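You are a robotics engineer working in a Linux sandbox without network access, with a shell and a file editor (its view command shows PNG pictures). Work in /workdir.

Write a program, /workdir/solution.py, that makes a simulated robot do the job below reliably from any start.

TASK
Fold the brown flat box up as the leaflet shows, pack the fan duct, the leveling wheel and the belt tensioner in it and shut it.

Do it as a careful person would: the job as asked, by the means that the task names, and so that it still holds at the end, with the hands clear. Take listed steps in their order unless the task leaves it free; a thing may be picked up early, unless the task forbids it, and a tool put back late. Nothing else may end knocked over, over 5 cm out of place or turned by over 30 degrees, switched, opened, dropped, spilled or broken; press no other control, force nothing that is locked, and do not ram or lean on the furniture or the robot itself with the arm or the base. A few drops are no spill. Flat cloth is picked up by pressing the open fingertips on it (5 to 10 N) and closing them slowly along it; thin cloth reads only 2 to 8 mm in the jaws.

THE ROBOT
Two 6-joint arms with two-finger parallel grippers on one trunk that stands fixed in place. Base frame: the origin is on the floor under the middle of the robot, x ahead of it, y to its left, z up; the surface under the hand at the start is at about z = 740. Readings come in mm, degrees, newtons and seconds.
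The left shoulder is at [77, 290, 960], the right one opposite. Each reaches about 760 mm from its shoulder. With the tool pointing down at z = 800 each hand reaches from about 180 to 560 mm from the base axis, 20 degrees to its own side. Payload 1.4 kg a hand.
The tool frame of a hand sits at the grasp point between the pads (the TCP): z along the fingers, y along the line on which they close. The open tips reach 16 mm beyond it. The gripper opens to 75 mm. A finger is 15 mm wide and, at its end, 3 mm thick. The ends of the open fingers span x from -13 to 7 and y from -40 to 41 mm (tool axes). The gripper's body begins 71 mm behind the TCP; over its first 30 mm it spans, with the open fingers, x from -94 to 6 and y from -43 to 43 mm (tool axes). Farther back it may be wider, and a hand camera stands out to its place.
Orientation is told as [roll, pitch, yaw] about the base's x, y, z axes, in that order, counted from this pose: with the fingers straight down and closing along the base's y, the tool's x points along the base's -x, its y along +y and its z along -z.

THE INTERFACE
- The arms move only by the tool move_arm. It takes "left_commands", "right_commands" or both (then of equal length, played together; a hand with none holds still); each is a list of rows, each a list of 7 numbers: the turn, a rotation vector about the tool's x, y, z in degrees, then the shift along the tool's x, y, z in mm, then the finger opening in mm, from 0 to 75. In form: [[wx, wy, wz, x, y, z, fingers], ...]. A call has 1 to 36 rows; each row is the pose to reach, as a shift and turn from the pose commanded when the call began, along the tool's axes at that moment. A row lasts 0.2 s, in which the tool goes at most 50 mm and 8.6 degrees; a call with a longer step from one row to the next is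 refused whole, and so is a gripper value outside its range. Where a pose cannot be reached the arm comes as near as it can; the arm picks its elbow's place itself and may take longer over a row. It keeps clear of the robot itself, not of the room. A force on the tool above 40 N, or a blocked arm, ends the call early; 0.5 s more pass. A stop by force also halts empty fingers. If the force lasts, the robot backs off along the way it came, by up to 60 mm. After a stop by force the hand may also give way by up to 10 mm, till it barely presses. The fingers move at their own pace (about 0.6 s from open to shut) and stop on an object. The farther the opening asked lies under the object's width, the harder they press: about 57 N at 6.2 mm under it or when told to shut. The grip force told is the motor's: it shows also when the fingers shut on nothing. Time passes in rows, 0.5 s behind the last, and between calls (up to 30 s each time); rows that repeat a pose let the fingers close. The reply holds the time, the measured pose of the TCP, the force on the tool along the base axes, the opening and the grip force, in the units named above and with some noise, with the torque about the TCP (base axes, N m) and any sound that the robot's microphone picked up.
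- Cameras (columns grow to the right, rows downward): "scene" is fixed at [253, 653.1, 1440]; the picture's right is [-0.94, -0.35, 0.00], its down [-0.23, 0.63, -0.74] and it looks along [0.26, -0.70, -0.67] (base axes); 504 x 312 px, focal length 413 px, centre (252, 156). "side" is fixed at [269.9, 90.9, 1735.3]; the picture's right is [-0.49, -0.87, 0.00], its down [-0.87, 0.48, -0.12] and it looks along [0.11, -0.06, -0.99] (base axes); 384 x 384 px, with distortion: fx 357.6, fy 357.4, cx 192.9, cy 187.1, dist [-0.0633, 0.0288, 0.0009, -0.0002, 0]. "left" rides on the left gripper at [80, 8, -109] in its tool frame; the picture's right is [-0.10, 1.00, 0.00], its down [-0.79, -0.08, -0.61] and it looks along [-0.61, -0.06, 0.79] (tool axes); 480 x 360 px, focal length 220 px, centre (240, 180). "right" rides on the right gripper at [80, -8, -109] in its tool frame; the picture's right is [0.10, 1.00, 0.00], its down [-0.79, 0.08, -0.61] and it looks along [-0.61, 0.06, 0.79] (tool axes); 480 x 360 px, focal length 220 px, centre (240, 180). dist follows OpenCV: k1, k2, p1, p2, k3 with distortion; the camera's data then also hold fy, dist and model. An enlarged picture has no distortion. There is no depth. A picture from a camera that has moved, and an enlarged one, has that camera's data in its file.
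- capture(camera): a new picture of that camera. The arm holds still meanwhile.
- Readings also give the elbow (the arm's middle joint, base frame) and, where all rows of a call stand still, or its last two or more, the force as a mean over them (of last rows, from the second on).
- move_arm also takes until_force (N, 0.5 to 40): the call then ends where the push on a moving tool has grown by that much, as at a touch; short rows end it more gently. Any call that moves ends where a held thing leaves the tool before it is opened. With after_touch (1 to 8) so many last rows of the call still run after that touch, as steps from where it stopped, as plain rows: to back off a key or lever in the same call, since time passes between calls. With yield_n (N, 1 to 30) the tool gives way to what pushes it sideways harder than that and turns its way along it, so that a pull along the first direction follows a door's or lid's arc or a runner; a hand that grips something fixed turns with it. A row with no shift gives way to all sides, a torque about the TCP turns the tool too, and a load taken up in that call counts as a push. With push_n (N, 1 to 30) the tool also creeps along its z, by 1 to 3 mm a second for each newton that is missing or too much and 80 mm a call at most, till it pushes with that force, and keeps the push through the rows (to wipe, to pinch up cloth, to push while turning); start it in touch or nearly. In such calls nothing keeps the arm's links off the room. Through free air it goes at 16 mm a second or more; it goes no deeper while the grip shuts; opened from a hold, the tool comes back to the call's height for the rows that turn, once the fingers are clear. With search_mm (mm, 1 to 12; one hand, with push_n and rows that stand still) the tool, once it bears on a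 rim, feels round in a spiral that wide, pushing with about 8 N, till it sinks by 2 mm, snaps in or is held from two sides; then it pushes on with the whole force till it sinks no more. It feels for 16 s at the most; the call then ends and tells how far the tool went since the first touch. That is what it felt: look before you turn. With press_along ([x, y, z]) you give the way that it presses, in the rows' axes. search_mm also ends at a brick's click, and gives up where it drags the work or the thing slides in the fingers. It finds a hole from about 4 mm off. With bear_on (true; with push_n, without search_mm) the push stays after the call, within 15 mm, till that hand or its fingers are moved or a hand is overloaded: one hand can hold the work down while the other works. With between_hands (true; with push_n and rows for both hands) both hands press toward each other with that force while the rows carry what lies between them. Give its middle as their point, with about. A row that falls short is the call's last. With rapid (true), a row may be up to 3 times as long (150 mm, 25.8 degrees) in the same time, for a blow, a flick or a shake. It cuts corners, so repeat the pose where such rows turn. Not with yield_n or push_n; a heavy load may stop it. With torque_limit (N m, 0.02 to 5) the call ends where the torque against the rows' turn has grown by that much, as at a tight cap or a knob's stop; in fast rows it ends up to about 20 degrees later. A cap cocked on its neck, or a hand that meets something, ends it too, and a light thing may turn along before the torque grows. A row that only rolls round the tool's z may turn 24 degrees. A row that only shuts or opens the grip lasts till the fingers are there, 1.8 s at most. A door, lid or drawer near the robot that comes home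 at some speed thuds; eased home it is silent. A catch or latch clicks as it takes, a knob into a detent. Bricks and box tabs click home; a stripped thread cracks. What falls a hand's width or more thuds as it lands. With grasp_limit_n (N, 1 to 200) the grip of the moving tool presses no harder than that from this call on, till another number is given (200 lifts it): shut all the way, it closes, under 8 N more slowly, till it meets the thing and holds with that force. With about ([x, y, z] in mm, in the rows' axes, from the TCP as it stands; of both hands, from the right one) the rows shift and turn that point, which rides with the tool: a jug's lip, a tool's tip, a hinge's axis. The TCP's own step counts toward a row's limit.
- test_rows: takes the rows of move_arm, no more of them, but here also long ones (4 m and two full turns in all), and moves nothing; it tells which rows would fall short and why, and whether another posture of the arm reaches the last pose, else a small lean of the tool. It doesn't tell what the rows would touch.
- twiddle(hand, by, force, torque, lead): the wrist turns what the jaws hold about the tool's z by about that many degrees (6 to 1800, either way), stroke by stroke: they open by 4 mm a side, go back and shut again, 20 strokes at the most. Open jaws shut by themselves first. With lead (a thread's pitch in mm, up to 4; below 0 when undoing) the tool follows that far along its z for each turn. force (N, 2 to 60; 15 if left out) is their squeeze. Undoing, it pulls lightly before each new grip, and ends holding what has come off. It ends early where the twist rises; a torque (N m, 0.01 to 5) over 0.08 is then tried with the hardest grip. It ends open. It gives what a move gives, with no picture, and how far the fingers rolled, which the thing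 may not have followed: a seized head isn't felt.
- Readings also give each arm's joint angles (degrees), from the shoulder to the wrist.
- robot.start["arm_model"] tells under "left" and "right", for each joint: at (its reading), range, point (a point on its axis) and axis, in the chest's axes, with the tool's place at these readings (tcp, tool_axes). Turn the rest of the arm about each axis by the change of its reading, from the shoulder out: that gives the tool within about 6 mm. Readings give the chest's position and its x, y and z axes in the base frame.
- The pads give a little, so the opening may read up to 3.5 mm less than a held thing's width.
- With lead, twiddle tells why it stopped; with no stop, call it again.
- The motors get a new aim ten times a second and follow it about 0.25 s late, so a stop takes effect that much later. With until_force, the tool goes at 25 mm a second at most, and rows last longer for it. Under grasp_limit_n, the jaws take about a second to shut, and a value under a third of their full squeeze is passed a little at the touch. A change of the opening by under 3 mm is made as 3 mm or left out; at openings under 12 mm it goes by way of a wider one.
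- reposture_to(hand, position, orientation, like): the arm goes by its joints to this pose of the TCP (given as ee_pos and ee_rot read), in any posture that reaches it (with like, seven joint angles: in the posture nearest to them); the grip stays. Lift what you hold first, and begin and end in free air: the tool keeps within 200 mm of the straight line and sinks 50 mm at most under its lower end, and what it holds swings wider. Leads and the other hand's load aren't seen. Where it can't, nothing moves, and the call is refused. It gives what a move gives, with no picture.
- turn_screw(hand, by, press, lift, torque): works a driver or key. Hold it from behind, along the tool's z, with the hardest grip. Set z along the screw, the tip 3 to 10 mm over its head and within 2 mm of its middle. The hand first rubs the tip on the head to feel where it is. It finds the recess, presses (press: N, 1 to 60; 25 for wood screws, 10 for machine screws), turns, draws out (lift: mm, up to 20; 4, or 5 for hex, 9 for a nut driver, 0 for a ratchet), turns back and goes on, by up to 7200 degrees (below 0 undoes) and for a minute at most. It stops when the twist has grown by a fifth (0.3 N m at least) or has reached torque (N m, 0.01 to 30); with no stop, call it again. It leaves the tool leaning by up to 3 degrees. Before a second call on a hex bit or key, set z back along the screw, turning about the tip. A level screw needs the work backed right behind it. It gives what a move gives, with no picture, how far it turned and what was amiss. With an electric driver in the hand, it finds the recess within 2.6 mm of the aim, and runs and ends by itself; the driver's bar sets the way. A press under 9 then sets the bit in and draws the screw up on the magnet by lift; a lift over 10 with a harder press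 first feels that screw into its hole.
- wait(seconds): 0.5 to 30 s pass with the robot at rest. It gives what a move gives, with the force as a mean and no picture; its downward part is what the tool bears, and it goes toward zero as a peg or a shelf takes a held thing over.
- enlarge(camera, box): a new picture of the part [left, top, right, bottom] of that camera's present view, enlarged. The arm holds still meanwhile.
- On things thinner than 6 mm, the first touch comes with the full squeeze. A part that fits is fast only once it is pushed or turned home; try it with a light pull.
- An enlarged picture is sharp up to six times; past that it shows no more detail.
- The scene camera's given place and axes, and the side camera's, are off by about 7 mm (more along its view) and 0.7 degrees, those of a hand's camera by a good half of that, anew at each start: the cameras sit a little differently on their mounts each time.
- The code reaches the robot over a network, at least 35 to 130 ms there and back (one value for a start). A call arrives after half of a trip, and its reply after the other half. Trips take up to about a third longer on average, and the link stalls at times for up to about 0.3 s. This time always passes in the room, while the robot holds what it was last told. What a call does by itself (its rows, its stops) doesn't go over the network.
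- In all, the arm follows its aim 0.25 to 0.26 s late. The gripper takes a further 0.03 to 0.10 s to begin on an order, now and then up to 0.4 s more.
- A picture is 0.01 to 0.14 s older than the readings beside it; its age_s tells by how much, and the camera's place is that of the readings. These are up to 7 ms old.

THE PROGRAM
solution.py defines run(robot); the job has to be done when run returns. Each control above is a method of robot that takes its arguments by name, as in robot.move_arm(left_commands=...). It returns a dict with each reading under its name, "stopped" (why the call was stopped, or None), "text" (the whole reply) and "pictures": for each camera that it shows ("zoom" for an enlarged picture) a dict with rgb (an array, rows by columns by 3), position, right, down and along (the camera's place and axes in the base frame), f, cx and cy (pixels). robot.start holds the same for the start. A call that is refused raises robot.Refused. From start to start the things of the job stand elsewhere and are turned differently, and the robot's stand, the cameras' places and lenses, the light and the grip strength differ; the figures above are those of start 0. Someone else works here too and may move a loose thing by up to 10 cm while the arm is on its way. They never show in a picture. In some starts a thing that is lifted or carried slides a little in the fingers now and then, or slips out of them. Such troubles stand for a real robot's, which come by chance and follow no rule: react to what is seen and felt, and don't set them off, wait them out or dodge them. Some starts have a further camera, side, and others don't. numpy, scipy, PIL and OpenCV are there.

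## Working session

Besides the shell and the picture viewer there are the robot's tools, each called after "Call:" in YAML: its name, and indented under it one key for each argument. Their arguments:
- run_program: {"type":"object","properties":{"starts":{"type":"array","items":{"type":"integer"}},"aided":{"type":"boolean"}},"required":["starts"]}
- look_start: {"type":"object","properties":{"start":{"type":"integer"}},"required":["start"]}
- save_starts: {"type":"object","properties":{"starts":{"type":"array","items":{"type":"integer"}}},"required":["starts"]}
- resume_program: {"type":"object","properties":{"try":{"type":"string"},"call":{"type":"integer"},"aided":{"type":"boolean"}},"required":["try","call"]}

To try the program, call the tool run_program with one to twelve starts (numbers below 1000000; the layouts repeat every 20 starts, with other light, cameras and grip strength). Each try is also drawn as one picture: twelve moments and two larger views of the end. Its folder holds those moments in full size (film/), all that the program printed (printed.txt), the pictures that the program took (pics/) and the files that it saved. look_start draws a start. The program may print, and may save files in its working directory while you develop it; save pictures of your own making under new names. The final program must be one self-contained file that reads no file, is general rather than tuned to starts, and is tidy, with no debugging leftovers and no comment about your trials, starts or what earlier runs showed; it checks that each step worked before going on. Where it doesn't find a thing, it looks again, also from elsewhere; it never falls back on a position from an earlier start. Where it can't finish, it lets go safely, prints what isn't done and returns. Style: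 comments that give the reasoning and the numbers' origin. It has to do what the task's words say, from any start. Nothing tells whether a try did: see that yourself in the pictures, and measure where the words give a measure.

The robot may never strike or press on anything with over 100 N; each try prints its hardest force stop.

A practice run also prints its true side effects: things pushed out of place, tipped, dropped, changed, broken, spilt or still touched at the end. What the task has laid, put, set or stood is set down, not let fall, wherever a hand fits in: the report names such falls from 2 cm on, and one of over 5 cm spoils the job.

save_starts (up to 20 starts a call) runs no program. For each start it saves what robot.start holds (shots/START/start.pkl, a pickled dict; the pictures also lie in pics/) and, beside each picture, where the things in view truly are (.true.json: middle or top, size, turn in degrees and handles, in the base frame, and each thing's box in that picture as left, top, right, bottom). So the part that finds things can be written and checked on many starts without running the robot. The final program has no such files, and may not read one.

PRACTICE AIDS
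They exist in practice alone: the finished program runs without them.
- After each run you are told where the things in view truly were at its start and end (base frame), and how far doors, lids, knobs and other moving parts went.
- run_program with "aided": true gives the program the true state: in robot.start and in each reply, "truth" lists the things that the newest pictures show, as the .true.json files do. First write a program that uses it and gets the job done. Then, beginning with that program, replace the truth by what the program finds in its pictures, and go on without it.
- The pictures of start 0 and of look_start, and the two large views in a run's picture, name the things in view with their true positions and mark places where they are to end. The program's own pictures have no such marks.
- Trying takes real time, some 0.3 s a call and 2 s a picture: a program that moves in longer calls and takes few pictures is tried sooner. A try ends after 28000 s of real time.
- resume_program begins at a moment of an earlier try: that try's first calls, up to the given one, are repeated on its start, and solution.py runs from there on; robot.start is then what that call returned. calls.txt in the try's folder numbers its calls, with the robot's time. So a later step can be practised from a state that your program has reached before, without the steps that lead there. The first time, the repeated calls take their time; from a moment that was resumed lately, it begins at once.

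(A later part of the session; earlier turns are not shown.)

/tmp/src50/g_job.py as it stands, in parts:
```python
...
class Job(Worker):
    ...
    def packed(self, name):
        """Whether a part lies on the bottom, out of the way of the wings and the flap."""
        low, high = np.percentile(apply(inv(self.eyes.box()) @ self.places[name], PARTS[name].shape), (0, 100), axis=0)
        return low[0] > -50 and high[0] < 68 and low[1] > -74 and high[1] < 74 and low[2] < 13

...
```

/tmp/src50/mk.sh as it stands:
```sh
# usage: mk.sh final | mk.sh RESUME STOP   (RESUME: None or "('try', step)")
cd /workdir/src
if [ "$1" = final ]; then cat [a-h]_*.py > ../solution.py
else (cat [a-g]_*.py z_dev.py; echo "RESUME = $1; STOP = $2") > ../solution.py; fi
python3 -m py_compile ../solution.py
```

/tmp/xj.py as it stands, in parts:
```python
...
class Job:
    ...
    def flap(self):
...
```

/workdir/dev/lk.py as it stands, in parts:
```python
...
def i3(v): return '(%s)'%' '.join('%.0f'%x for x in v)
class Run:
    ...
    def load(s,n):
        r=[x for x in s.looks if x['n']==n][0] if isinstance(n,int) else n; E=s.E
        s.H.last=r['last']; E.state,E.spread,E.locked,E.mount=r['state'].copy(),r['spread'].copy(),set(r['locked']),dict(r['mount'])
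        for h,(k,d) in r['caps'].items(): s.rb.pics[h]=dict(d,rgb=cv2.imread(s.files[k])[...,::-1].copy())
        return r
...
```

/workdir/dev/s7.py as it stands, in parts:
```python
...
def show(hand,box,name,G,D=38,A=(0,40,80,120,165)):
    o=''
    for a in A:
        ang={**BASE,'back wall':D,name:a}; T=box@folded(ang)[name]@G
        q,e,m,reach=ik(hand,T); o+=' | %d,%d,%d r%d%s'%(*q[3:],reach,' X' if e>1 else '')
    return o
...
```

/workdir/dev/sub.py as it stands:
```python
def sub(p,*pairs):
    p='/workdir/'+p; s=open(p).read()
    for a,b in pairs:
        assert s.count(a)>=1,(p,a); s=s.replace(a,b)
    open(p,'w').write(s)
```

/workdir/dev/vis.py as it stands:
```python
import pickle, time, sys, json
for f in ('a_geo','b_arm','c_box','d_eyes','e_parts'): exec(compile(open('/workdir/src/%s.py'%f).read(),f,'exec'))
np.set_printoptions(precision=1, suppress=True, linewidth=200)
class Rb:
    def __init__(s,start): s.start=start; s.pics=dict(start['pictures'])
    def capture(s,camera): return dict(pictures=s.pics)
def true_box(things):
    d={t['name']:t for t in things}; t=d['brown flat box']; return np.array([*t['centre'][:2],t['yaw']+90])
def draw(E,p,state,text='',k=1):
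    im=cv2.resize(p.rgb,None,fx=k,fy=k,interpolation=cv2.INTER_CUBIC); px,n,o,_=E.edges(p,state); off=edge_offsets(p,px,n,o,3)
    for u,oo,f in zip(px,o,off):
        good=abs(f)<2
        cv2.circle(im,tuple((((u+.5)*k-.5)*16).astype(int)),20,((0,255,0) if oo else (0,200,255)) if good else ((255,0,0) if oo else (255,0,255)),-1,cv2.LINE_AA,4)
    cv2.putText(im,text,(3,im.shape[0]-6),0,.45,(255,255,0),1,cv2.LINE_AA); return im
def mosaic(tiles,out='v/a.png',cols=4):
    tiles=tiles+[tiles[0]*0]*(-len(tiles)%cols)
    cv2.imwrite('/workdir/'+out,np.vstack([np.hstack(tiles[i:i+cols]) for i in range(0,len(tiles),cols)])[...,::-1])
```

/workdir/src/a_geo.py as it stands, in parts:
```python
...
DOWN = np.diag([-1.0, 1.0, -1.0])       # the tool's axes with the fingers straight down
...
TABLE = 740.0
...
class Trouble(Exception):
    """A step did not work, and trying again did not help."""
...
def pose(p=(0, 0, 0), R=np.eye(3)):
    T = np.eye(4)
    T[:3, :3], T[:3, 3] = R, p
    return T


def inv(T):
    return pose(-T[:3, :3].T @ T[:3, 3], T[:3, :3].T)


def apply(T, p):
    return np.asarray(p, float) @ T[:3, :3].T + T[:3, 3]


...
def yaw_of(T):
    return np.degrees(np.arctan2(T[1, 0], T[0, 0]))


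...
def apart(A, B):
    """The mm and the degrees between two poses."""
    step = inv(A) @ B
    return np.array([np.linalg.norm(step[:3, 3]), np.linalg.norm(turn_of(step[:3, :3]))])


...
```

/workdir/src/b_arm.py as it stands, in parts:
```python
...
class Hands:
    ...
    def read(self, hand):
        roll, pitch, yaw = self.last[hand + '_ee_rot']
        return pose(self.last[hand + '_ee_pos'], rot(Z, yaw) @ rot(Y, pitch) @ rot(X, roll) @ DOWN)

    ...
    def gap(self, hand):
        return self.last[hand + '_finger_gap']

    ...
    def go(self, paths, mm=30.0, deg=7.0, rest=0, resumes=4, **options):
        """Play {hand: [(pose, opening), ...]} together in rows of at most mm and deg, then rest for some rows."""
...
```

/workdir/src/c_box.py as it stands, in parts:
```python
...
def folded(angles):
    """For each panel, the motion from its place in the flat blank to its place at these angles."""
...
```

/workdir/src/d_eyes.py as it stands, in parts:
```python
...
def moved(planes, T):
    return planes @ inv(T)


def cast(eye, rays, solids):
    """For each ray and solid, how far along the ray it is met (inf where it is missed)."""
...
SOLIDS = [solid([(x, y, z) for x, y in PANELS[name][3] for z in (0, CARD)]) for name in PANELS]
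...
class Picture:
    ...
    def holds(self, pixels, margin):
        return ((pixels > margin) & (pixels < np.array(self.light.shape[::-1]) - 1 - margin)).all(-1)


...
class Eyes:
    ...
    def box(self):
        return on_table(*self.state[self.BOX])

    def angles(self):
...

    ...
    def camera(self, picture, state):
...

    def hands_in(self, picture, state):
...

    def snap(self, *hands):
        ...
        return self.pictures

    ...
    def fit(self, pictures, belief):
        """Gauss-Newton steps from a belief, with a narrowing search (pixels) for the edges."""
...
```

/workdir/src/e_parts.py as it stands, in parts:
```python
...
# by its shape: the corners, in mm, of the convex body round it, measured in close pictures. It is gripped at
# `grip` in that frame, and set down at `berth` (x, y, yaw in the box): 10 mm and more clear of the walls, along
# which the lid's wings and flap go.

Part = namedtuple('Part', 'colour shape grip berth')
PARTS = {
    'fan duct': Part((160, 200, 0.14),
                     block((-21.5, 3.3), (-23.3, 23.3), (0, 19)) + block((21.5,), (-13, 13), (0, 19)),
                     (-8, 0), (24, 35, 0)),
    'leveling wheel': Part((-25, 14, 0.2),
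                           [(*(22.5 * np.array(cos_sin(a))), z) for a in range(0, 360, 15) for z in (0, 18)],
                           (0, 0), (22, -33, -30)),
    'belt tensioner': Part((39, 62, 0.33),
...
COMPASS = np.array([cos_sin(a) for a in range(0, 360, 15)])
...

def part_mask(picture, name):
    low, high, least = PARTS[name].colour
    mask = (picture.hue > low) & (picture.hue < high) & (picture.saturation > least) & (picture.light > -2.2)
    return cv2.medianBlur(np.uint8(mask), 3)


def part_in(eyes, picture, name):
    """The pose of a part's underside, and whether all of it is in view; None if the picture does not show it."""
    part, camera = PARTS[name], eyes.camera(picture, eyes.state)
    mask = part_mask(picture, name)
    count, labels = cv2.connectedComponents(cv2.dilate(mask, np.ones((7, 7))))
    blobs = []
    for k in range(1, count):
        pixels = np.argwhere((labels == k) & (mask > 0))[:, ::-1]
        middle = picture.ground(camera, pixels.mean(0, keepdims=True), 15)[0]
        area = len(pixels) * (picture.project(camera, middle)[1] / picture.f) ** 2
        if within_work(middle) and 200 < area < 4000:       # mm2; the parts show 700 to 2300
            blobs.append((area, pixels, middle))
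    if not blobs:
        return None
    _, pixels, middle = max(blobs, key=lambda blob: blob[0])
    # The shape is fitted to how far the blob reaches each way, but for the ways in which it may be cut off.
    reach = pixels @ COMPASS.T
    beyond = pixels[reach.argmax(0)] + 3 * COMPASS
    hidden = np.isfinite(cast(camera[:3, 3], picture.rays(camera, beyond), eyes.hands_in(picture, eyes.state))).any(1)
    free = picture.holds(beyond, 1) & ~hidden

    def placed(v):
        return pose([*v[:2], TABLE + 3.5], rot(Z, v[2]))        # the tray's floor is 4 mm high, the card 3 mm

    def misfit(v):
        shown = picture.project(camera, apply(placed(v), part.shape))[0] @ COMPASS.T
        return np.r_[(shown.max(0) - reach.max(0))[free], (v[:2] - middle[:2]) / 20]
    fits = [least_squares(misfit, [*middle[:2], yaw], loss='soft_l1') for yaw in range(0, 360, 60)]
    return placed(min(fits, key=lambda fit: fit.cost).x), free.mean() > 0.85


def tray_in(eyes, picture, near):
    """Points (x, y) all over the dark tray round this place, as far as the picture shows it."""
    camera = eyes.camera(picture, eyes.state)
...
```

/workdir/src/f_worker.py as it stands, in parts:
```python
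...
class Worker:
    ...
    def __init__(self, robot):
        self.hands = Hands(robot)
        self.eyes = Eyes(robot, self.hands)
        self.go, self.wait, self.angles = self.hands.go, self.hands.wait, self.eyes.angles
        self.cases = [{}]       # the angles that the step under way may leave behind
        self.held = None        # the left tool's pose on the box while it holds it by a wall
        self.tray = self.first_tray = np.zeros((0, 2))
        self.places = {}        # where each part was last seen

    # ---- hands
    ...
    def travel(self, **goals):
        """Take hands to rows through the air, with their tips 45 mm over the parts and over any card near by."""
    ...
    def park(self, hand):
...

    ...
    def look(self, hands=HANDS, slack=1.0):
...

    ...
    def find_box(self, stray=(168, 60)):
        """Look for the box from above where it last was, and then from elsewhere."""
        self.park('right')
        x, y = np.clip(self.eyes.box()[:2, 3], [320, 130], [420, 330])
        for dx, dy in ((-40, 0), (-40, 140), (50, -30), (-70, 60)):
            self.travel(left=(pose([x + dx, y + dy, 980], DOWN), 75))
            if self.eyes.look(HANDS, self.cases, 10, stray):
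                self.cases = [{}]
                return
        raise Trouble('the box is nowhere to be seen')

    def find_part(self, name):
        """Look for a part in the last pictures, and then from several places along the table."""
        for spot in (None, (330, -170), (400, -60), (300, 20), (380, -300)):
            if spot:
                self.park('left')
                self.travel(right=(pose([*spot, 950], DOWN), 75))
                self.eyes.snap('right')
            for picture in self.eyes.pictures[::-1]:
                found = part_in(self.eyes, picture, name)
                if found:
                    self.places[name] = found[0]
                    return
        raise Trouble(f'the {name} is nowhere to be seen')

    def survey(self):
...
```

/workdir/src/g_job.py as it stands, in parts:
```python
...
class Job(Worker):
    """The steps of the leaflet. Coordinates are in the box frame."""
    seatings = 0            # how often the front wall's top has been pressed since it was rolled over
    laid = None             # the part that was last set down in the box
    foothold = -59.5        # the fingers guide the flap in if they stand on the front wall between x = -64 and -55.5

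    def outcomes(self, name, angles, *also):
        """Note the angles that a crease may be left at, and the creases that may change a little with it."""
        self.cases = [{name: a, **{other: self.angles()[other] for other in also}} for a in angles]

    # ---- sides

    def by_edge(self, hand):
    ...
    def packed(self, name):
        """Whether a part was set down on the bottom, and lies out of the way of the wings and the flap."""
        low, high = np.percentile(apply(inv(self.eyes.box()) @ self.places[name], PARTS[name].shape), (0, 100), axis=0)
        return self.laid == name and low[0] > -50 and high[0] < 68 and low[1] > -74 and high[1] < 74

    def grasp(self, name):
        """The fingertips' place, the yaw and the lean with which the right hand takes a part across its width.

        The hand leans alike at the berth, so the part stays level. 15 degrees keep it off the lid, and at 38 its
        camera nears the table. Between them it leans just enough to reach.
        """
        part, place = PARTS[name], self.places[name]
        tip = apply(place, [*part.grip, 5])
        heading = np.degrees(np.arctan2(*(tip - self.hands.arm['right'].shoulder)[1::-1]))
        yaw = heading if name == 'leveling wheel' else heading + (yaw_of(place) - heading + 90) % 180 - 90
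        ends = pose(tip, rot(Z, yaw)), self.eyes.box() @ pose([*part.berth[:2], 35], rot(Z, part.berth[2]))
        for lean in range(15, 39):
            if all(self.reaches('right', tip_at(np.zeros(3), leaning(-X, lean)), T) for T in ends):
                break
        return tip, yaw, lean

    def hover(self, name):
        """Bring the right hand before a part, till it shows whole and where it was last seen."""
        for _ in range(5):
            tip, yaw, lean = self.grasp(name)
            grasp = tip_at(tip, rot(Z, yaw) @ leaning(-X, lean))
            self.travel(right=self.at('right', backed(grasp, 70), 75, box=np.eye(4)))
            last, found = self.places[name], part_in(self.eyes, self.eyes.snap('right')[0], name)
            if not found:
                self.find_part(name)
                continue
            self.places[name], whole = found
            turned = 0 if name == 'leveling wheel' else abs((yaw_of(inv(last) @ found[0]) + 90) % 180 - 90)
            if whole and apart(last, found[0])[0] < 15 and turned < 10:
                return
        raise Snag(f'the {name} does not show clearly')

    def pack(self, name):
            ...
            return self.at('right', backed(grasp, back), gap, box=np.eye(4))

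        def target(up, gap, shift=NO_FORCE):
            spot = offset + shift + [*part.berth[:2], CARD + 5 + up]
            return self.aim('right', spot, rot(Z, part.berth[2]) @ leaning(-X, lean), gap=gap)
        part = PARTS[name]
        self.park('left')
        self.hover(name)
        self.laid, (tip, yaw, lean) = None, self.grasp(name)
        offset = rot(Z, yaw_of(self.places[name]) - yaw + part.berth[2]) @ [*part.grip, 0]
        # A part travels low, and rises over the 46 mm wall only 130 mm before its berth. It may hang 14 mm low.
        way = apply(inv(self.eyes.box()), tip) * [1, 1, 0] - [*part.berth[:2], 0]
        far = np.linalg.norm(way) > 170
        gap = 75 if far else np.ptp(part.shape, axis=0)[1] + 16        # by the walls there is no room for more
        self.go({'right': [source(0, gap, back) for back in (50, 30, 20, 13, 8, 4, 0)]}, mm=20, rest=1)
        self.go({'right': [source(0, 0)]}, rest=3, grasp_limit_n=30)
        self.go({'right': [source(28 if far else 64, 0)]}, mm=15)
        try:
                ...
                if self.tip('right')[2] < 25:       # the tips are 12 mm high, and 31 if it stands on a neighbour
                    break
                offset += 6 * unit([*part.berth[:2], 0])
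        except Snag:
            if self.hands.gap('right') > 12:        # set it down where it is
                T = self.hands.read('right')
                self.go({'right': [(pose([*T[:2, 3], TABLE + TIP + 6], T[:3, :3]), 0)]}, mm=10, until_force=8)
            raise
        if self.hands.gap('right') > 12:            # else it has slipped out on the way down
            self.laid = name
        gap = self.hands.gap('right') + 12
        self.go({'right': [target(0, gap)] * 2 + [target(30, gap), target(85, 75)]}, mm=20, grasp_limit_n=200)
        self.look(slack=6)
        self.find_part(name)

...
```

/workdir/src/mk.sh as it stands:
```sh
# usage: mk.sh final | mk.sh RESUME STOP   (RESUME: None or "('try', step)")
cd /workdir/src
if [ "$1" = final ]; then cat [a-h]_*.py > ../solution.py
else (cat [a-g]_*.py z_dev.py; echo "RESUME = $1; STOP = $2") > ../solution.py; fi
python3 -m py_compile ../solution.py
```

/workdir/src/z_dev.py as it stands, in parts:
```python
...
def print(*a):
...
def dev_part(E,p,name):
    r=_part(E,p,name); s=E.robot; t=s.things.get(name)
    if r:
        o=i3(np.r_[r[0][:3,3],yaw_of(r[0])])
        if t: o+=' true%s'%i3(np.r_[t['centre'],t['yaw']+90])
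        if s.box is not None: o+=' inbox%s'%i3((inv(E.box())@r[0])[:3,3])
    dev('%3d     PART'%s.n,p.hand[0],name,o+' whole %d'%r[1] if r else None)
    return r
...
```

```bash
cd /workdir; cp -r src dev/src_077; python3 - <<'E'
exec(open('dev/sub.py').read())
sub('src/e_parts.py',
("""# `grip` in that frame, and set down at `berth` (x, y, yaw in the box): 10 mm and more clear of the walls, along
# which the lid's wings and flap go.
""","""# `grip` in that frame: the wheel a little beyond its middle, for leaning fingers would squeeze it out ahead.
# It is set down at `berth` (x, y, yaw in the box), 10 mm and more clear of the walls, where the wings and flap go.
"""),
("""                           (0, 0), (22, -33, -30)),""","""                           (6, 0), (21, -33, -30)),"""),
("""def part_mask(picture, name):""","""def heading(hands, point):
    \"\"\"The yaw at which the right arm reaches out to a point.\"\"\"
    return np.degrees(np.arctan2(*(point[:2] - hands.arm['right'].shoulder[:2])[::-1]))


def part_mask(picture, name):"""),
("""The pose of a part's underside, and whether all of it is in view; None if the picture does not show it.""",
 """The pose of a part's underside, and the share of its outline that is in view; None if none of it is."""),
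("""    # The shape is fitted to how far the blob reaches each way, but for the ways in which it may be cut off.
    reach = pixels @ COMPASS.T
    beyond = pixels[reach.argmax(0)] + 3 * COMPASS
    hidden = np.isfinite(cast(camera[:3, 3], picture.rays(camera, beyond), eyes.hands_in(picture, eyes.state))).any(1)
    free = picture.holds(beyond, 1) & ~hidden
""","""    # The shape is fitted to how far the blob reaches each way, but for the ways in which it may be cut off:
    # by the picture's edge, by a hand, or by card that stands higher than any part.
    reach, eye = pixels @ COMPASS.T, camera[:3, 3]
    beyond = pixels[reach.argmax(0)] + 3 * COMPASS
    free = picture.holds(beyond, 1)
    free &= np.isinf(cast(eye, picture.rays(camera, beyond), eyes.hands_in(picture, eyes.state))).all(1)
    rays = picture.rays(camera, beyond + 5 * COMPASS)       # the card's own place is a few pixels in doubt
    card = [moved(s, eyes.box() @ M) for s, M in zip(SOLIDS, folded(eyes.angles()).values())]
    free &= eye[2] + cast(eye, rays, card).min(1) * rays[:, 2] < TABLE + 28
"""),
("""    fits = [least_squares(misfit, [*middle[:2], yaw], loss='soft_l1') for yaw in range(0, 360, 60)]
    return placed(min(fits, key=lambda fit: fit.cost).x), free.mean() > 0.85
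""","""    fits = [least_squares(misfit, [*middle[:2], yaw], loss='soft_l1') for yaw in range(0, 360, 60)]
    best = min(fits, key=lambda fit: fit.cost).x
    if name == 'leveling wheel':        # it is round, so it is taken to face the arm
        best[2] = heading(eyes.hands, best)
    return placed(best), free.mean()
"""))
sub('src/f_worker.py',
("""    def find_part(self, name):
        \"\"\"Look for a part in the last pictures, and then from several places along the table.\"\"\"
        for spot in (None, (330, -170), (400, -60), (300, 20), (380, -300)):
            if spot:
                self.park('left')
                self.travel(right=(pose([*spot, 950], DOWN), 75))
                self.eyes.snap('right')
            for picture in self.eyes.pictures[::-1]:
                found = part_in(self.eyes, picture, name)
                if found:
                    self.places[name] = found[0]
                    return
        raise Trouble(f'the {name} is nowhere to be seen')
""","""    def spot(self, name):
        \"\"\"Note where the last pictures show a part best; tells what share of its outline they show.\"\"\"
        views = filter(None, (part_in(self.eyes, picture, name) for picture in self.eyes.pictures[::-1]))
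        self.places[name], share = max(views, key=lambda view: view[1], default=(self.places.get(name), 0))
        return share

    def find_part(self, name):
        \"\"\"Look for a part in the last pictures, then from several places along the table, and then into the box.\"\"\"
        for place in (None, (330, -170), (400, -60), (300, 20), (380, -300)):
            if place:
                self.park('left')
                self.travel(right=(pose([*place, 950], DOWN), 75))
                self.eyes.snap('right')
            if self.spot(name):
                return
        self.find_box()
        if not self.spot(name):
            raise Trouble(f'the {name} is nowhere to be seen')
"""))
sub('src/g_job.py',
("""    laid = None             # the part that was last set down in the box
""",""),
("""        \"\"\"Whether a part was set down on the bottom, and lies out of the way of the wings and the flap.\"\"\"
        low, high = np.percentile(apply(inv(self.eyes.box()) @ self.places[name], PARTS[name].shape), (0, 100), axis=0)
        return self.laid == name and low[0] > -50 and high[0] < 68 and low[1] > -74 and high[1] < 74
""","""        \"\"\"Whether the last pictures show a part in the box, out of the way of the wings and the flap.\"\"\"
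        seen = self.spot(name)
        low, high = np.percentile(apply(inv(self.eyes.box()) @ self.places[name], PARTS[name].shape), (0, 100), axis=0)
        return seen > 0.4 and low[0] > -50 and high[0] < 68 and low[1] > -74 and high[1] < 74

    def in_box(self, name):
        return all(np.abs((inv(self.eyes.box()) @ self.places[name])[:2, 3]) < [64, 80])
"""),
("""        heading = np.degrees(np.arctan2(*(tip - self.hands.arm['right'].shoulder)[1::-1]))
        yaw = heading if name == 'leveling wheel' else heading + (yaw_of(place) - heading + 90) % 180 - 90
""","""        out = heading(self.hands, tip)
        yaw = out + (yaw_of(place) - out + 90) % 180 - 90
"""),
("""            last, found = self.places[name], part_in(self.eyes, self.eyes.snap('right')[0], name)
            if not found:
                self.find_part(name)
                continue
            self.places[name], whole = found
            turned = 0 if name == 'leveling wheel' else abs((yaw_of(inv(last) @ found[0]) + 90) % 180 - 90)
            if whole and apart(last, found[0])[0] < 15 and turned < 10:
                return
""","""            if self.in_box(name):       # from here the front wall hides it; it was seen better from above
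                return self.look(['right'])
            self.eyes.snap('right')
            last, share = self.places[name], self.spot(name)
            change = inv(last) @ self.places[name]
            if share > 0.85 and np.linalg.norm(change[:3, 3]) < 15 and abs((yaw_of(change) + 90) % 180 - 90) < 10:
                return
            if not share:
                self.find_part(name)
"""),
("""        self.laid, (tip, yaw, lean) = None, self.grasp(name)
""","""        tip, yaw, lean = self.grasp(name)
"""),
("""        if self.hands.gap('right') > 12:            # else it has slipped out on the way down
            self.laid = name
""",""),
)
sub('src/z_dev.py',("o+' whole %d'%r[1]","o+' share %.2f'%r[1]"))
E
sed -n '/def packed/,/---- shutting/p' src/g_job.py
```

```text
    def packed(self, name):
        """Whether the last pictures show a part in the box, out of the way of the wings and the flap."""
        seen = self.spot(name)
        low, high = np.percentile(apply(inv(self.eyes.box()) @ self.places[name], PARTS[name].shape), (0, 100), axis=0)
        return seen > 0.4 and low[0] > -50 and high[0] < 68 and low[1] > -74 and high[1] < 74

    def in_box(self, name):
        return all(np.abs((inv(self.eyes.box()) @ self.places[name])[:2, 3]) < [64, 80])

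    def grasp(self, name):
        """The fingertips' place, the yaw and the lean with which the right hand takes a part across its width.

        The hand leans alike at the berth, so the part stays level. 15 degrees keep it off the lid, and at 38 its
        camera nears the table. Between them it leans just enough to reach.
        """
        part, place = PARTS[name], self.places[name]
        tip = apply(place, [*part.grip, 5])
        out = heading(self.hands, tip)
        yaw = out + (yaw_of(place) - out + 90) % 180 - 90
        ends = pose(tip, rot(Z, yaw)), self.eyes.box() @ pose([*part.berth[:2], 35], rot(Z, part.berth[2]))
        for lean in range(15, 39):
            if all(self.reaches('right', tip_at(np.zeros(3), leaning(-X, lean)), T) for T in ends):
                break
        return tip, yaw, lean

    def hover(self, name):
        """Bring the right hand before a part, till it shows whole and where it was last seen."""
        for _ in range(5):
            tip, yaw, lean = self.grasp(name)
            grasp = tip_at(tip, rot(Z, yaw) @ leaning(-X, lean))
            self.travel(right=self.at('right', backed(grasp, 70), 75, box=np.eye(4)))
            if self.in_box(name):       # from here the front wall hides it; it was seen better from above
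                return self.look(['right'])
            self.eyes.snap('right')
            last, share = self.places[name], self.spot(name)
            change = inv(last) @ self.places[name]
            if share > 0.85 and np.linalg.norm(change[:3, 3]) < 15 and abs((yaw_of(change) + 90) % 180 - 90) < 10:
                return
            if not share:
                self.find_part(name)
        raise Snag(f'the {name} does not show clearly')

    def pack(self, name):
        """Take a part, from the tray or from where it has slipped to, and set it down in its berth."""
        def source(up, gap, back=0.0):
            grasp = tip_at(tip + up * Z, rot(Z, yaw) @ leaning(-X, lean))
            return self.at('right', backed(grasp, back), gap, box=np.eye(4))

        def target(up, gap, shift=NO_FORCE):
            spot = offset + shift + [*part.berth[:2], CARD + 5 + up]
            return self.aim('right', spot, rot(Z, part.berth[2]) @ leaning(-X, lean), gap=gap)
        part = PARTS[name]
        self.park('left')
        self.hover(name)
        tip, yaw, lean = self.grasp(name)
        offset = rot(Z, yaw_of(self.places[name]) - yaw + part.berth[2]) @ [*part.grip, 0]
        # A part travels low, and rises over the 46 mm wall only 130 mm before its berth. It may hang 14 mm low.
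        way = apply(inv(self.eyes.box()), tip) * [1, 1, 0] - [*part.berth[:2], 0]
        far = np.linalg.norm(way) > 170
        gap = 75 if far else np.ptp(part.shape, axis=0)[1] + 16        # by the walls there is no room for more
        self.go({'right': [source(0, gap, back) for back in (50, 30, 20, 13, 8, 4, 0)]}, mm=20, rest=1)
        self.go({'right': [source(0, 0)]}, rest=3, grasp_limit_n=30)
        self.go({'right': [source(28 if far else 64, 0)]}, mm=15)
        try:
            if self.hands.gap('right') > 12:
                self.go({'right': [target(64, 0, 130 * unit(way) if far else way), target(64, 0)]}, mm=25, rest=1)
            if self.hands.gap('right') < 12:
                raise Snag(f'the {name} is not in the fingers')
            self.look()
            for _ in range(3):
                self.go({'right': [target(up, 0) for up in (56, 18, 12, 8, 5, 2, 0)]}, mm=12, rest=1)
                if self.tip('right')[2] < 25:       # the tips are 12 mm high, and 31 if it stands on a neighbour
                    break
                offset += 6 * unit([*part.berth[:2], 0])
        except Snag:
            if self.hands.gap('right') > 12:        # set it down where it is
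                T = self.hands.read('right')
                self.go({'right': [(pose([*T[:2, 3], TABLE + TIP + 6], T[:3, :3]), 0)]}, mm=10, until_force=8)
            raise
        gap = self.hands.gap('right') + 12
        self.go({'right': [target(0, gap)] * 2 + [target(30, gap), target(85, 75)]}, mm=20, grasp_limit_n=200)
        self.look(slack=6)
        self.find_part(name)

    # ---- shutting
```

```bash
cd /workdir; python3 - <<'E'
exec(open('dev/sub.py').read())
sub('src/g_job.py',
("""        \"\"\"Whether the last pictures show a part in the box, out of the way of the wings and the flap.\"\"\"
        seen = self.spot(name)
""","""        \"\"\"Whether a part was last seen in the box, out of the way of the wings and the flap.\"\"\"
"""),
("return seen > 0.4 and low[0]","return low[0]"),
("""    def in_box(self, name):
        return all(np.abs((inv(self.eyes.box()) @ self.places[name])[:2, 3]) < [64, 80])

""",""),
("""            if self.in_box(name):       # from here the front wall hides it; it was seen better from above
                return self.look(['right'])
""","""            if all(np.abs(apply(inv(self.eyes.box()), tip)[:2]) < [64, 80]):
                return self.look(['right'])     # it lies in the box, where it was seen better from above
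"""))
sub('src/f_worker.py',
("""        \"\"\"Look for the box from above where it last was, and then from elsewhere.\"\"\"
""","""        \"\"\"Look for the box from above where it last was, and then from elsewhere. Note the parts in view, too.\"\"\"
"""),
("""                self.cases = [{}]
                return
        raise Trouble('the box is nowhere""","""                self.cases = [{}]
                for name in PARTS:
                    self.spot(name)
                return
        raise Trouble('the box is nowhere"""))
E
cat dev/dry.py | head -60; ls dev; ls runs/077_start62/pics | head -5
```

```text
import pickle, sys, json, time, traceback, glob
for f in sorted(glob.glob('/workdir/src/[a-h]_*.py')): exec(compile(open(f).read(),f.split('/')[-1],'exec'))
src=open('/workdir/dev/plan.py').read(); src=src[src.index('np.set_print'):].replace('def apart(','def gap_between(')
exec(src)
class Fake:
    Refused=RuntimeError
    def __init__(s,start):
        s.start=start; s.state=dict(start); s.job=None; s.n=0; s.t=0; s.notes={}; s.pics=0; s.step='survey'
        s.q={h:np.array(s.state[h+'_joint angles'])[JOINTS] for h in HANDS}
        s.T={h:pose(s.state[h+'_ee_pos'],(lambda r:rot(Z,r[2])@rot(Y,r[1])@rot(X,r[0])@DOWN)(s.state[h+'_ee_rot'])) for h in HANDS}
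        s.g={h:s.state[h+'_finger_gap'] for h in HANDS}; s.arm={h:Arm(start,h) for h in HANDS}
    def note(s,k,v,f=max):
        fr=[x for x in traceback.extract_stack() if x.filename.startswith(('g_','f_')) and x.name not in('achieve','steer','travel','approach','at','aim','<lambda>')]
        w=(s.step,'%s:%d'%(fr[-1].name,fr[-1].lineno) if fr else '',k); s.notes[w]=f(s.notes.get(w,v),v)
    def move_arm(s,left_commands=None,right_commands=None,**k):
        s.n+=1; cmd={h:c for h,c in zip(HANDS,(left_commands,right_commands)) if c}; T0=dict(s.T); n=len(next(iter(cmd.values()))); s.t+=.2*n+.6
        free=any(x.name=='travel' for x in traceback.extract_stack())
        for i in range(n):
            for h,c in cmd.items():
                T=T0[h]@pose(c[i][3:6],turn(c[i][:3])); d=apart(s.T[h],T)
                if d[0]>50.01 or d[1]>8.6: s.note('STEP',1)
                s.T[h],s.g[h]=T,c[i][6]; q,e=s.arm[h].solve(T,s.q[h])
                if np.abs(q-s.q[h]).max()>30: s.note(h[0]+' jump',np.abs(q-s.q[h]).max())
                s.q[h]=q
                if e>2: s.note(h[0]+' IK',e)
            if i%2 and i<n-1: continue
            for h in cmd:
                for x in hits(s.T[h],s.g[h],s.job.eyes.box(),s.job.angles(),m=0):
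                    if (free and s.step!='survey' and x!='slab') or x in('mast','base'): s.note(h[0]+' hits '+x,1)
                d=slab(apply(s.T[h],HULL[min(HULL,key=lambda g:abs(g-s.g[h]))]))
                if d<25: s.note(h[0]+' slab',d+.01,min)
            d=gap_between(*[cloud(h,s.T[h],s.q[h],s.g[h]) for h in HANDS])
            if d<33: s.note('apart',d,min)
        return s.reply()
    def reply(s):
        r=dict(s.state); r['stopped']=None
        for h in HANDS:
            e=Rotation.from_matrix(s.T[h][:3,:3]@DOWN.T).as_euler('xyz',degrees=True)
            r.update({h+'_ee_pos':s.T[h][:3,3],h+'_ee_rot':e,h+'_finger_gap':46 if h=='right' and s.g[h]==0 and 'pack' in s.step else s.g[h],h+'_joint angles':np.insert(s.q[h],2,0),h+'_force':np.zeros(3)})
        r['time_s']=s.t; r['heard']='click click'; return r
    def wait(s,seconds): s.t+=seconds; return s.reply()
def dry(k):
    global part_in,tray_in
    S=pickle.load(open(f'/workdir/shots/{k}/start.pkl','rb')); T={t['name']:t for t in json.load(open(f'/workdir/shots/{k}/pics/000_left.true.json'))['things']}
    f=Fake(S); j=Job(f); f.job=j; E=j.eyes; P={n:pose([*T[n]['centre'][:2],744],rot(Z,T[n]['yaw']+90)) for n in PARTS}
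    tray=apply(P['leveling wheel'],[(x,y,0) for x in range(-130,131,10) for y in range(-65,66,10)])[:,:2]
    def snap(*h): f.pics+=len(h); E.pictures=list(h); return E.pictures
    def look(hands,cases=({},),slack=1,stray=None):
        snap(*hands)
        if stray and stray[1]==180: b=T['brown flat box']; E.state[:3]=[*b['centre'][:2],b['yaw']+90]
        for n,a in cases[0].items(): E.state[E.ANGLE[n]]=a
        if slack==6 and f.step.startswith('pack') and f.g['right']==75: n=f.step[9:]; P[n]=E.box()@pose([*PARTS[n].berth[:2],3])
        return True
    E.snap=snap; E.look=look; E.calibrate=lambda h:True
    part_in=lambda e,p,n:(P[n],True); tray_in=lambda *a:tray
    def pushing(s,T,force):
        G=s.forward(s.posture(T))[0]; d=apart(G,T)
        if d[0]>3 or d[1]>4: f.note('lr'[int(s.shoulder[1]<0)]+' clamp',complex(round(d[0]),round(d[1])),lambda a,b:complex(max(a.real,b.real),max(a.imag,b.imag)))
        return G
    Arm.pushing=pushing
berths.py
bot0.py
c1.py
c2.py
cal.py
cal1.py
cal2.py
cal3.py
d1.py
d2.py
drops.txt
dry.py
e1.py
e2.py
e3.py
e4.py
ex0.py
fake.py
final_068.py
g1.py
g2.py
hue.py
l2.py
l3.py
l4.py
l5.py
lag.py
lay.py
lib0.py
lk.py
mg.py
mk.sh
old
ov.py
p0.py
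p1.py
p2.py
pe.py
plan.py
pt.py
q.py
q2.py
q3.py
reach.py
s1.py
s2.py
s3.py
s4.py
s5.py
s6.py
s7.py
s8.py
show.sh
src_077
sub.py
tool_at.py
top.py
tr.py
tray_ck.py
v1.py
v2.py
v3.py
v4.py
v5.py
v6.py
v7.py
v8.py
v9.py
vis.py
x1.py
x2.py
x_job_48.py
x_job_61.py
x_job_65.py
x_job_66_tip.py
x_job_69.py
x_job_old43.py
x_worker_66.py
286_right.json
286_right.png
289_right.json
289_right.png
301_left.json
```

```bash
cd /workdir; cat dev/ov.py | head -40; cat dev/tray_ck.py | head -30; ls runs/075_start62/pics | wc -l; ls runs/075_start62/pics | head; nproc
```

```text
"""ov.py RUN n [name=angle...]: replay a look, draw its overlay and print the fits of the cases"""
exec(open('/workdir/dev/lk.py').read())
R=Run(sys.argv[1]); r=R.load(int(sys.argv[2])); E=R.E
fits=[]; _f=Eyes.fit
def spy(s,p,b):
    f=_f(s,p,b); fits.append((b,f)); return f
Eyes.fit=spy
ok=E.look(r['hands'],r['cases'],r['slack'],r['stray'])
names=list(r['cases'][0])
for b,f in fits: print('from',ang(b[0],names),'->',ang(f.belief[0],names),'score %.0f flaws %.0f found %d share %.2f su %.0f'%(f.score,f.flaws,f.found,f.share,f.surprise))
print('true',{SHORT[k]:round(r['angles'].get(k,0)) for k in names})
ims=[]
for p in E.pictures:
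    im=cv2.resize(p.rgb,None,fx=2,fy=2,interpolation=cv2.INTER_CUBIC)
    px,n,o,_=E.edges(p,E.state); h=np.abs(edge_offsets(p,px,n,o,3))<2
    for a,b,c in zip(px,o,h): cv2.circle(im,tuple(np.int32(a*2+1)),2,((0,255,0) if b else (0,255,255)) if c else ((255,0,0) if b else (255,0,255)),-1)
    ims.append(im)
cv2.imwrite('/tmp/ov.png',np.hstack(ims)[...,::-1])
import pickle,sys,numpy as np,cv2
exec(open('/workdir/solution.py').read().split('# ================================================================ DEV ONLY')[0])
run=sys.argv[1]
im=np.full((900,900,3),255,np.uint8)
def px(p): return (int(450-p[1]*1.2),int(900-p[0]*1.2))
for k,col in zip(sys.argv[2:],((255,0,0),(0,160,0),(0,0,255))):
    ck=pickle.load(open(f'/workdir/runs/{run}/ck_{k}.pkl','rb'))
    for p in ck['j']['tray']: cv2.circle(im,px(p),1,col,-1)
    b=on_table(*ck['E']['state'][:3])
    for room in (FRONT_ROOM,):
        P=apply(b,np.c_[room,np.zeros(len(room))]); cv2.polylines(im,[np.int32([px(p) for p in P])],True,col)
    print(k,ck['E']['state'][:3],len(ck['j']['tray']),ck['j']['tray'].min(0),ck['j']['tray'].max(0))
    for n,t in ck['spy']['things'].items():
        if 'tray' in n: print(n,{a:t[a] for a in t if a in('centre','size','yaw')})
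cv2.imwrite('/tmp/t.png',im)
206
000_left.json
000_left.png
000_right.json
000_right.png
000_scene.json
000_scene.png
000_side.json
000_side.png
001_left.json
001_left.png
2
```

```bash
cd /workdir; cat dev/lk.py; du -sh runs; df -h . | tail -1
```

```text
"""offline replay of logged looks"""
import pickle, sys, json, glob, time
for f in ('a_geo','b_arm','c_box','d_eyes','e_parts'): exec(compile(open('/workdir/src/%s.py'%f).read(),f,'exec'))
exec(open('/workdir/dev/vis.py').read().split('class Rb')[1].join(['class Rb','']))
np.set_printoptions(precision=1, suppress=True, linewidth=200)
SHORT={'left side':'LS','right side':'RS','front wall':'FW','wall top':'WT','inner wall':'IW','back wall':'BW','lid':'LID','lid flap':'LF','left front ear':'LFE','right front ear':'RFE','left back ear':'LBE','right back ear':'RBE','left lid wing':'LW','right lid wing':'RW'}
def i3(v): return '(%s)'%' '.join('%.0f'%x for x in v)
class Run:
    def __init__(s,name,base=None):
        s.dir='/workdir/runs/'+name; s.L=pickle.load(open(s.dir+'/log.pkl','rb')); s.looks=s.L['looks']
        s.files=dict(zip([x['n'] for x in s.L['log'] if x['call']=='capture'],sorted([f for f in glob.glob(s.dir+'/pics/*.png') if '/000_' not in f],key=lambda f:int(f.split('/')[-1].split('_')[0]))))
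        s.start=pickle.load(open('/workdir/runs/%s/start.pkl'%(base or name),'rb')); s.rb=Rb(s.start); s.H=Hands(s.rb); s.E=Eyes(s.rb,s.H)
    def load(s,n):
        r=[x for x in s.looks if x['n']==n][0] if isinstance(n,int) else n; E=s.E
        s.H.last=r['last']; E.state,E.spread,E.locked,E.mount=r['state'].copy(),r['spread'].copy(),set(r['locked']),dict(r['mount'])
        for h,(k,d) in r['caps'].items(): s.rb.pics[h]=dict(d,rgb=cv2.imread(s.files[k])[...,::-1].copy())
        return r
def ang(state,names): return ' '.join('%s %.0f'%(SHORT[k],state[Eyes.ANGLE[k]]) for k in names)
def counts(E,state):
    c=np.zeros(4,int)
    for p in E.pictures:
        px,n,o,_=E.edges(p,state); h=np.abs(edge_offsets(p,px,n,o,3))<2; c+=[(h&o).sum(),(~h&o).sum(),(h&~o).sum(),(~h&~o).sum()]
    return c
import re
def part_cases(name):
    R=Run(name); log={x['n']:x for x in R.L['log']}; mount=R.looks[-1]['mount']; caps=sorted(R.files)
    for line in open(R.dir+'/dev.txt'):
        m=re.match(r' *(\d+) +PART (\w) (\w+ \w+) (.*)',line)
        if not m: continue
        n=int(m[1]); h='left' if m[2]=='l' else 'right'; k=max(c for c in caps if c<=n and log[c]['kw']['camera']==h)
        d=json.load(open(R.files[k][:-3]+'json')); d['rgb']=cv2.imread(R.files[k])[...,::-1].copy()
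        lk=[x for x in R.looks if x['n']==n]; R.H.last=log[k]['last']; R.E.state=(lk[0]['after'] if lk else log[n]['state']).copy(); R.E.mount=mount; R.rb.pics[h]=d
        t=re.search(r'true\((.*?)\)',m[4])
        yield R,n,m[3],R.E.snap(h)[0],(np.array(t[1].split(),float) if t else None)
6.5G	runs
/dev/vda        252G  8.0G   74G  10% /
```

```bash
cd /workdir; cat > dev/spots.py <<'E'
exec(open('/workdir/dev/lk.py').read())
rows=[]
for pat in sys.argv[1:]:
  for d in sorted(glob.glob('/workdir/runs/%s/start.pkl'%pat)):
    name=d.split('/')[-2]; R=Run(name); E=R.E
    for r in R.looks:
        if not r['ok']: continue
        kind='top' if r['slack']==10 else 'set' if r['slack']==6 and len(r['hands'])==2 else None
        if not kind: continue
        R.load(r); E.state=r['after'].copy(); pics=E.snap(*r['hands'])
        for k in PARTS:
            t=r['things'].get(k)
            if t is None: continue
            views=[(p.hand[0],part_in(E,p,k)) for p in pics[::-1]]; views=[(h,v) for h,v in views if v]
            if not views: 
                if kind=='top': print(name,r['n'],kind,k,'none')
                continue
            h,(T,sh)=max(views,key=lambda v:v[1][1])
            tb=apply(inv(r['box']),t['centre'])[:2]; eb=(inv(E.box())@T)[:2,3]; inbox=all(np.abs(tb)<[66,82])
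            e=eb-tb if inbox else T[:2,3]-t['centre'][:2]
            rows.append((kind,k,inbox,h,sh,*e))
            if np.linalg.norm(e)>(10 if inbox else 25): print(name,r['n'],kind,k,'inbox' if inbox else '',[(a,round(v[1],2),i3(v[0][:2,3])) for a,v in views],'true',i3(t['centre']),'err',i3(e))
for key in sorted(set(x[:4] for x in rows)):
    v=np.array([x[4:] for x in rows if x[:4]==key]); print(key,len(v),'share %.2f min %.2f'%(v[:,0].mean(),v[:,0].min()),'err',v[:,1:].mean(0),'sd',v[:,1:].std(0))
E
time python3 dev/spots.py '07[1245]_*' 2>&1 | tail -70
```

```text
071_start22 254 set leveling wheel  [('l', np.float64(0.0), '(560 -42)')] true (532 -38 753) err (28 -4)
071_start22 266 set belt tensioner  [('l', np.float64(0.0), '(607 24)')] true (605 -7 753) err (2 31)
072_start37 279 top fan duct none
072_start37 279 top leveling wheel none
072_start37 279 top belt tensioner none
072_start39 253 set belt tensioner  [('l', np.float64(0.0), '(514 -89)')] true (516 -118 753) err (-2 29)
074_start26 235 set belt tensioner  [('l', np.float64(0.0), '(490 -75)')] true (489 -100 753) err (1 25)
074_start59 255 set belt tensioner  [('l', np.float64(0.0), '(513 -87)')] true (516 -118 753) err (-3 31)
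075_start1000 254 set belt tensioner  [('l', np.float64(0.0), '(486 -105)')] true (491 -134 753) err (-5 29)
075_start62 257 set leveling wheel  [('l', np.float64(0.0), '(558 -44)')] true (532 -38 753) err (26 -6)
075_start62 271 set belt tensioner  [('l', np.float64(0.0), '(606 21)')] true (605 -7 753) err (1 28)
075_start66 247 set belt tensioner  [('l', np.float64(0.0), '(487 -70)')] true (489 -100 753) err (-2 30)
075_start76 10 top belt tensioner none
('set', 'belt tensioner', False, 'l') 23 share 0.01 min 0.00 err [ 2.6 14.1] sd [ 7.7 11.1]
('set', 'belt tensioner', True, 'l') 4 share 1.00 min 1.00 err [-4.4 -0.7] sd [0.9 0.4]
('set', 'belt tensioner', True, 'r') 39 share 1.00 min 1.00 err [5.1 0.4] sd [0.9 0.4]
('set', 'fan duct', True, 'l') 19 share 0.89 min 0.83 err [0.2 0.8] sd [1.6 1.5]
('set', 'fan duct', True, 'r') 110 share 0.99 min 0.92 err [2.6 0.6] sd [1.2 1.1]
('set', 'leveling wheel', False, 'l') 8 share 0.03 min 0.00 err [4.8 7.5] sd [13.4  8.7]
('set', 'leveling wheel', True, 'l') 15 share 0.93 min 0.88 err [-6.  -3.2] sd [0.7 0.6]
('set', 'leveling wheel', True, 'r') 71 share 0.98 min 0.88 err [ 1.3 -1. ] sd [1.  0.5]
('top', 'belt tensioner', False, 'l') 4 share 0.44 min 0.29 err [4.2 6. ] sd [7.  5.5]
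('top', 'belt tensioner', False, 'r') 49 share 0.94 min 0.00 err [ 3.1 -1. ] sd [3.4 4.9]
('top', 'belt tensioner', True, 'l') 2 share 1.00 min 1.00 err [-0.3 -1.7] sd [0.2 0.3]
('top', 'fan duct', False, 'l') 7 share 0.95 min 0.62 err [1.4 0.4] sd [1.8 2.5]
('top', 'fan duct', False, 'r') 42 share 1.00 min 0.79 err [1.5 0.2] sd [2.3 3.8]
('top', 'fan duct', True, 'l') 6 share 1.00 min 1.00 err [ 0.2 -1.1] sd [0.3 0.4]
('top', 'fan duct', True, 'r') 1 share 1.00 min 1.00 err [ 3.4 -1. ] sd [0. 0.]
('top', 'leveling wheel', False, 'l') 8 share 0.82 min 0.46 err [ 0.8 -1.8] sd [1.9 2.5]
('top', 'leveling wheel', False, 'r') 43 share 0.95 min 0.00 err [ 1.6 -1.1] sd [2.7 4.4]
('top', 'leveling wheel', True, 'l') 3 share 0.97 min 0.92 err [ 0.1 -3. ] sd [0.7 0.8]
('top', 'leveling wheel', True, 'r') 2 share 0.98 min 0.96 err [ 3.5 -3.8] sd [1.5 0.1]
real	0m54.188s
user	0m53.914s
sys	0m0.668s
```

```bash
cd /workdir; sed -i "s/if np.linalg.norm(e)>(10 if inbox else 25):/if np.linalg.norm(e)>(10 if inbox else 25) and kind=='top' or kind=='top' and sh<.5:/" dev/spots.py; python3 dev/spots.py '07[1245]_*' 2>&1 | grep -v "^('" | sed 's/np.float64//g'; sed -n 1,22p runs/075_start76/dev.txt | cut -c1-160
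```

```text
071_start22 8 top leveling wheel  [('r', (0.33), '(537 -35)')] true (532 -38 753) err (5 3)
071_start36 10 top belt tensioner  [('r', (0.0), '(530 -60)')] true (529 -39 753) err (1 -21)
071_start36 270 top belt tensioner  [('r', (0.33), '(530 -45)'), ('l', (0.25), '(527 -45)')] true (527 -45 753) err (3 0)
071_start38 6 top leveling wheel  [('r', (0.25), '(469 -39)'), ('l', (0.46), '(466 -39)')] true (465 -34 753) err (1 -5)
071_start91 6 top belt tensioner  [('l', (0.42), '(540 -0)')] true (530 3 753) err (10 -3)
072_start37 279 top fan duct none
072_start37 279 top leveling wheel none
072_start37 279 top belt tensioner none
074_start31 8 top belt tensioner  [('r', (0.0), '(529 27)'), ('l', (0.29), '(522 13)')] true (530 3 753) err (-8 10)
075_start62 8 top leveling wheel  [('r', (0.0), '(535 -52)')] true (532 -38 753) err (3 -14)
075_start76 10 top belt tensioner none
  1   0 survey:967  | box(377 181 11 0) duct(374 -80 753 21 0) wheel(451 -59 753 15 0) tensioner(529 -39 753 7 0)
  2   2 travel:904<survey:971  L(291 261 195) g75 F(2 -1 1) 
  5   5 travel:904<survey:971  R(291 -260 193) g75 F(3 0 2) 
  7   7 travel:904<survey:974  R(-31 -300 194) g75 F(-6 -4 -2) 
  8   9 travel:904<survey:974  L(-41 -0 224) g75 F(-5 4 -3) 
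 10     LOOK lr  [sc -186 n 84 sh 0.24 su 10] [sc 278 n 313 sh 0.90 su 2] at(378 185 11) err(2 4 0) 5.3s
 10     PART r fan duct (374 -77 744 18) true(374 -80 753 21) inbox(-54 -256 4) whole 1
 10     PART r leveling wheel (449 -59 744 54) true(451 -59 753 15) inbox(23 -253 4) whole 0
 10     PART r belt tensioner None
 10     PART l belt tensioner None
 11  18 travel:904<survey:976  L(-42 250 221) g75 F(-1 -1 -2) 
 12  19 travel:904<survey:976  R(-117 -341 193) g75 F(-1 -1 -0) 
 13     PART r belt tensioner None
 14  22 travel:904<survey:976  R(-26 -246 195) g75 F(-8 -3 -3) 
 15     PART r belt tensioner (529 -35 744 8) true(529 -39 753 7) inbox(106 -245 4) whole 1
mount {'left': array([0.4, 0.8, 0.1]), 'right': array([-0.6, -3.1,  4.1])} tray 830
== 0 start the right side (call 15)
 16  25 travel:904<move_box:1084  R(-117 -340 193) g75 F(6 3 1) 
 18  29 travel:904<move_box:1086  L(12 99 71) g0 F(-3 -1 1) R(-0 -97 72) g0 F(-8 -4 0) 
 20     LOOK lr  [sc 256 n 276 sh 0.94 su 2] at(377 184 11) err(0 3 0) 0.2s
 21  33 drag:1035<move_box:1086  L(13 98 2) g0 F(-0 2 13) R(-2 -98 -1) g0 F(1 0 14) 
 22  35 drag:1038<move_box:1086  L(-5 70 3) g0 F(5 7 13) R(-51 -117 -1) g0 F(6 0 13) | box(351 155 3 0)
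```

```bash
cd /workdir; python3 - <<'E'
exec(open('dev/sub.py').read())
sub('src/f_worker.py',
("""Note where the last pictures show a part best; tells what share of its outline they show.""",
 """Note where the last pictures show a part best. Tells what share of its outline they show, or None."""),
("default=(self.places.get(name), 0))","default=(self.places.get(name), None))"),
("""            if self.spot(name):
""","""            if self.spot(name) is not None:
"""),
("        if not self.spot(name):","        if self.spot(name) is None:"))
sub('src/g_job.py',
("""            if share > 0.85 and np.linalg.norm(change[:3, 3]) < 15 and abs((yaw_of(change) + 90) % 180 - 90) < 10:
                return
            if not share:
                self.find_part(name)
""","""            if share is None:
                self.find_part(name)
            elif share > 0.85 and np.linalg.norm(change[:3, 3]) < 15 and abs((yaw_of(change) + 90) % 180 - 90) < 10:
                return
"""))
E
echo "{'fan duct':[(-38,45)],'leveling wheel':[(10,-62)],'belt tensioner':[(-35,0)]}" > dev/drops.txt
sh src/mk.sh "('075_start62', 15)" 18; awk 'length>120' src/[a-h]_*.py
```

```text
(no output)
```

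Call:
resume_program:
  try: "075_start62"
  call: 244
  aided: true

```text
start 62: the program ran to its end; ended at 718 s after 119 calls; force stops 0; side effects: spare duct was dropped, not set down; fan duct was let fall 5 cm into its place; picture: runs/078_start62/film.png
truly, at the start (base frame, mm): brown flat box middle [417.0, 220.0, 741.0], turned -79.0 degrees; fan duct middle [458.0, -70.0, 753.0], turned -61.0 degrees; brown flat box inside top [419.0, 220.0, 743.0], turned -79.0 degrees; leveling wheel middle [532.0, -38.0, 753.0], turned -67.0 degrees; belt tensioner middle [605.0, -7.0, 753.0], turned -75.0 degrees; folded green t-shirt middle [380.0, -528.0, 750.0], turned -1.0 degrees; brown flat box inner wall middle [282.0, 193.0, 741.0], turned to 0.0 degrees (shut 90.0, open 0.0); brown flat box wall top middle [306.0, 198.0, 741.0], turned to -0.0 degrees (shut 90.0, open 0.0); brown flat box front wall middle [331.0, 202.0, 741.0], turned to -0.0 degrees (shut 90.0, open 0.0); brown flat box right front ear middle [349.0, 101.0, 741.0], turned to -0.0 degrees (shut 90.0, open 0.0); brown flat box left front ear middle [308.0, 303.0, 741.0], turned to -0.0 degrees (shut 90.0, open 0.0); brown flat box right side middle [437.0, 118.0, 741.0], turned to 0.0 degrees (shut 90.0, open 0.0); brown flat box left side middle [397.0, 321.0, 741.0], turned to 0.0 degrees (shut 90.0, open 0.0); brown flat box back wall middle [504.0, 237.0, 741.0], turned to -0.0 degrees (shut 90.0, open 0.0); brown flat box right back ear middle [523.0, 136.0, 741.0], turned to 0.0 degrees (shut 90.0, open 0.0); brown flat box left back ear middle [483.0, 338.0, 741.0], turned to 0.0 degrees (shut 90.0, open 0.0)
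truly, at the end (base frame, mm): brown flat box middle [358.0, 112.0, 741.0], turned 16.0 degrees; fan duct middle [305.0, 88.0, 752.0], turned 46.0 degrees; brown flat box inside top [358.0, 114.0, 743.0], turned 16.0 degrees; leveling wheel middle [532.0, -38.0, 753.0], turned -67.0 degrees; belt tensioner middle [605.0, -7.0, 753.0], turned -75.0 degrees; brown flat box lid flap middle [301.0, 319.0, 833.0], turned to 64.9 degrees (shut 90.0, open 0.0); brown flat box right lid wing middle [391.0, 282.0, 804.0], turned to 90.8 degrees (shut 90.0, open 0.0); brown flat box lid middle [315.0, 266.0, 789.0], turned to -1.6 degrees (shut 90.0, open 0.0); brown flat box left lid wing middle [243.0, 241.0, 804.0], turned to 93.8 degrees (shut 90.0, open 0.0); brown flat box wall top middle [375.0, 51.0, 784.0], turned to 93.9 degrees (shut 90.0, open 0.0); brown flat box front wall middle [376.0, 48.0, 763.0], turned to 89.4 degrees (shut 90.0, open 0.0); brown flat box inner wall middle [374.0, 55.0, 763.0], turned to 85.2 degrees (shut 90.0, open 0.0); spares tray middle [532.0, -38.0, 744.0], turned -67.0 degrees; brown flat box left side middle [280.0, 90.0, 763.0], turned to 90.8 degrees (shut 90.0, open 0.0); brown flat box back wall middle [335.0, 195.0, 752.0], turned to 27.7 degrees (shut 90.0, open 0.0); brown flat box right back ear middle [396.0, 190.0, 763.0], turned to 85.2 degrees (shut 90.0, open 0.0)
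truly, parts that move: brown flat box inner wall turns from 90 (shut) to 0 (open) degrees: 0 at the start, 0 to 90.8 on the way, 85.2 at the end; brown flat box wall top turns from 90 (shut) to 0 (open) degrees: -0 at the start, -0 to 93.9 on the way, 93.9 at the end; brown flat box front wall turns from 90 (shut) to 0 (open) degrees: -0 at the start, -0 to 90.6 on the way, 89.4 at the end; brown flat box right front ear turns from 90 (shut) to 0 (open) degrees: -0 at the start, -0 to 89.5 on the way, 89.5 at the end; brown flat box left front ear turns from 90 (shut) to 0 (open) degrees: -0 at the start, -0 to 89.5 on the way, 89.5 at the end; brown flat box right side turns from 90 (shut) to 0 (open) degrees: 0 at the start, 0 to 90.6 on the way, 90.6 at the end; brown flat box left side turns from 90 (shut) to 0 (open) degrees: 0 at the start, 0 to 91.8 on the way, 90.8 at the end; brown flat box back wall turns from 90 (shut) to 0 (open) degrees: -0 at the start, -0 to 32.3 on the way, 27.7 at the end
pack the fan duct: the fan duct is not in the fingers
pack the fan duct: the fan duct is not in the fingers
pack the fan duct: the fan duct is not in the fingers
pack the fan duct: the fan duct is not in the fingers
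pack the fan duct: the fan duct is not in the fingers
pack the fan duct: the fan duct is not in the fingers
pack the fan duct: the fan duct is not in the fingers
pack the fan duct: the fan duct is not in the fingers
Not done: could not pack the fan duct.
```

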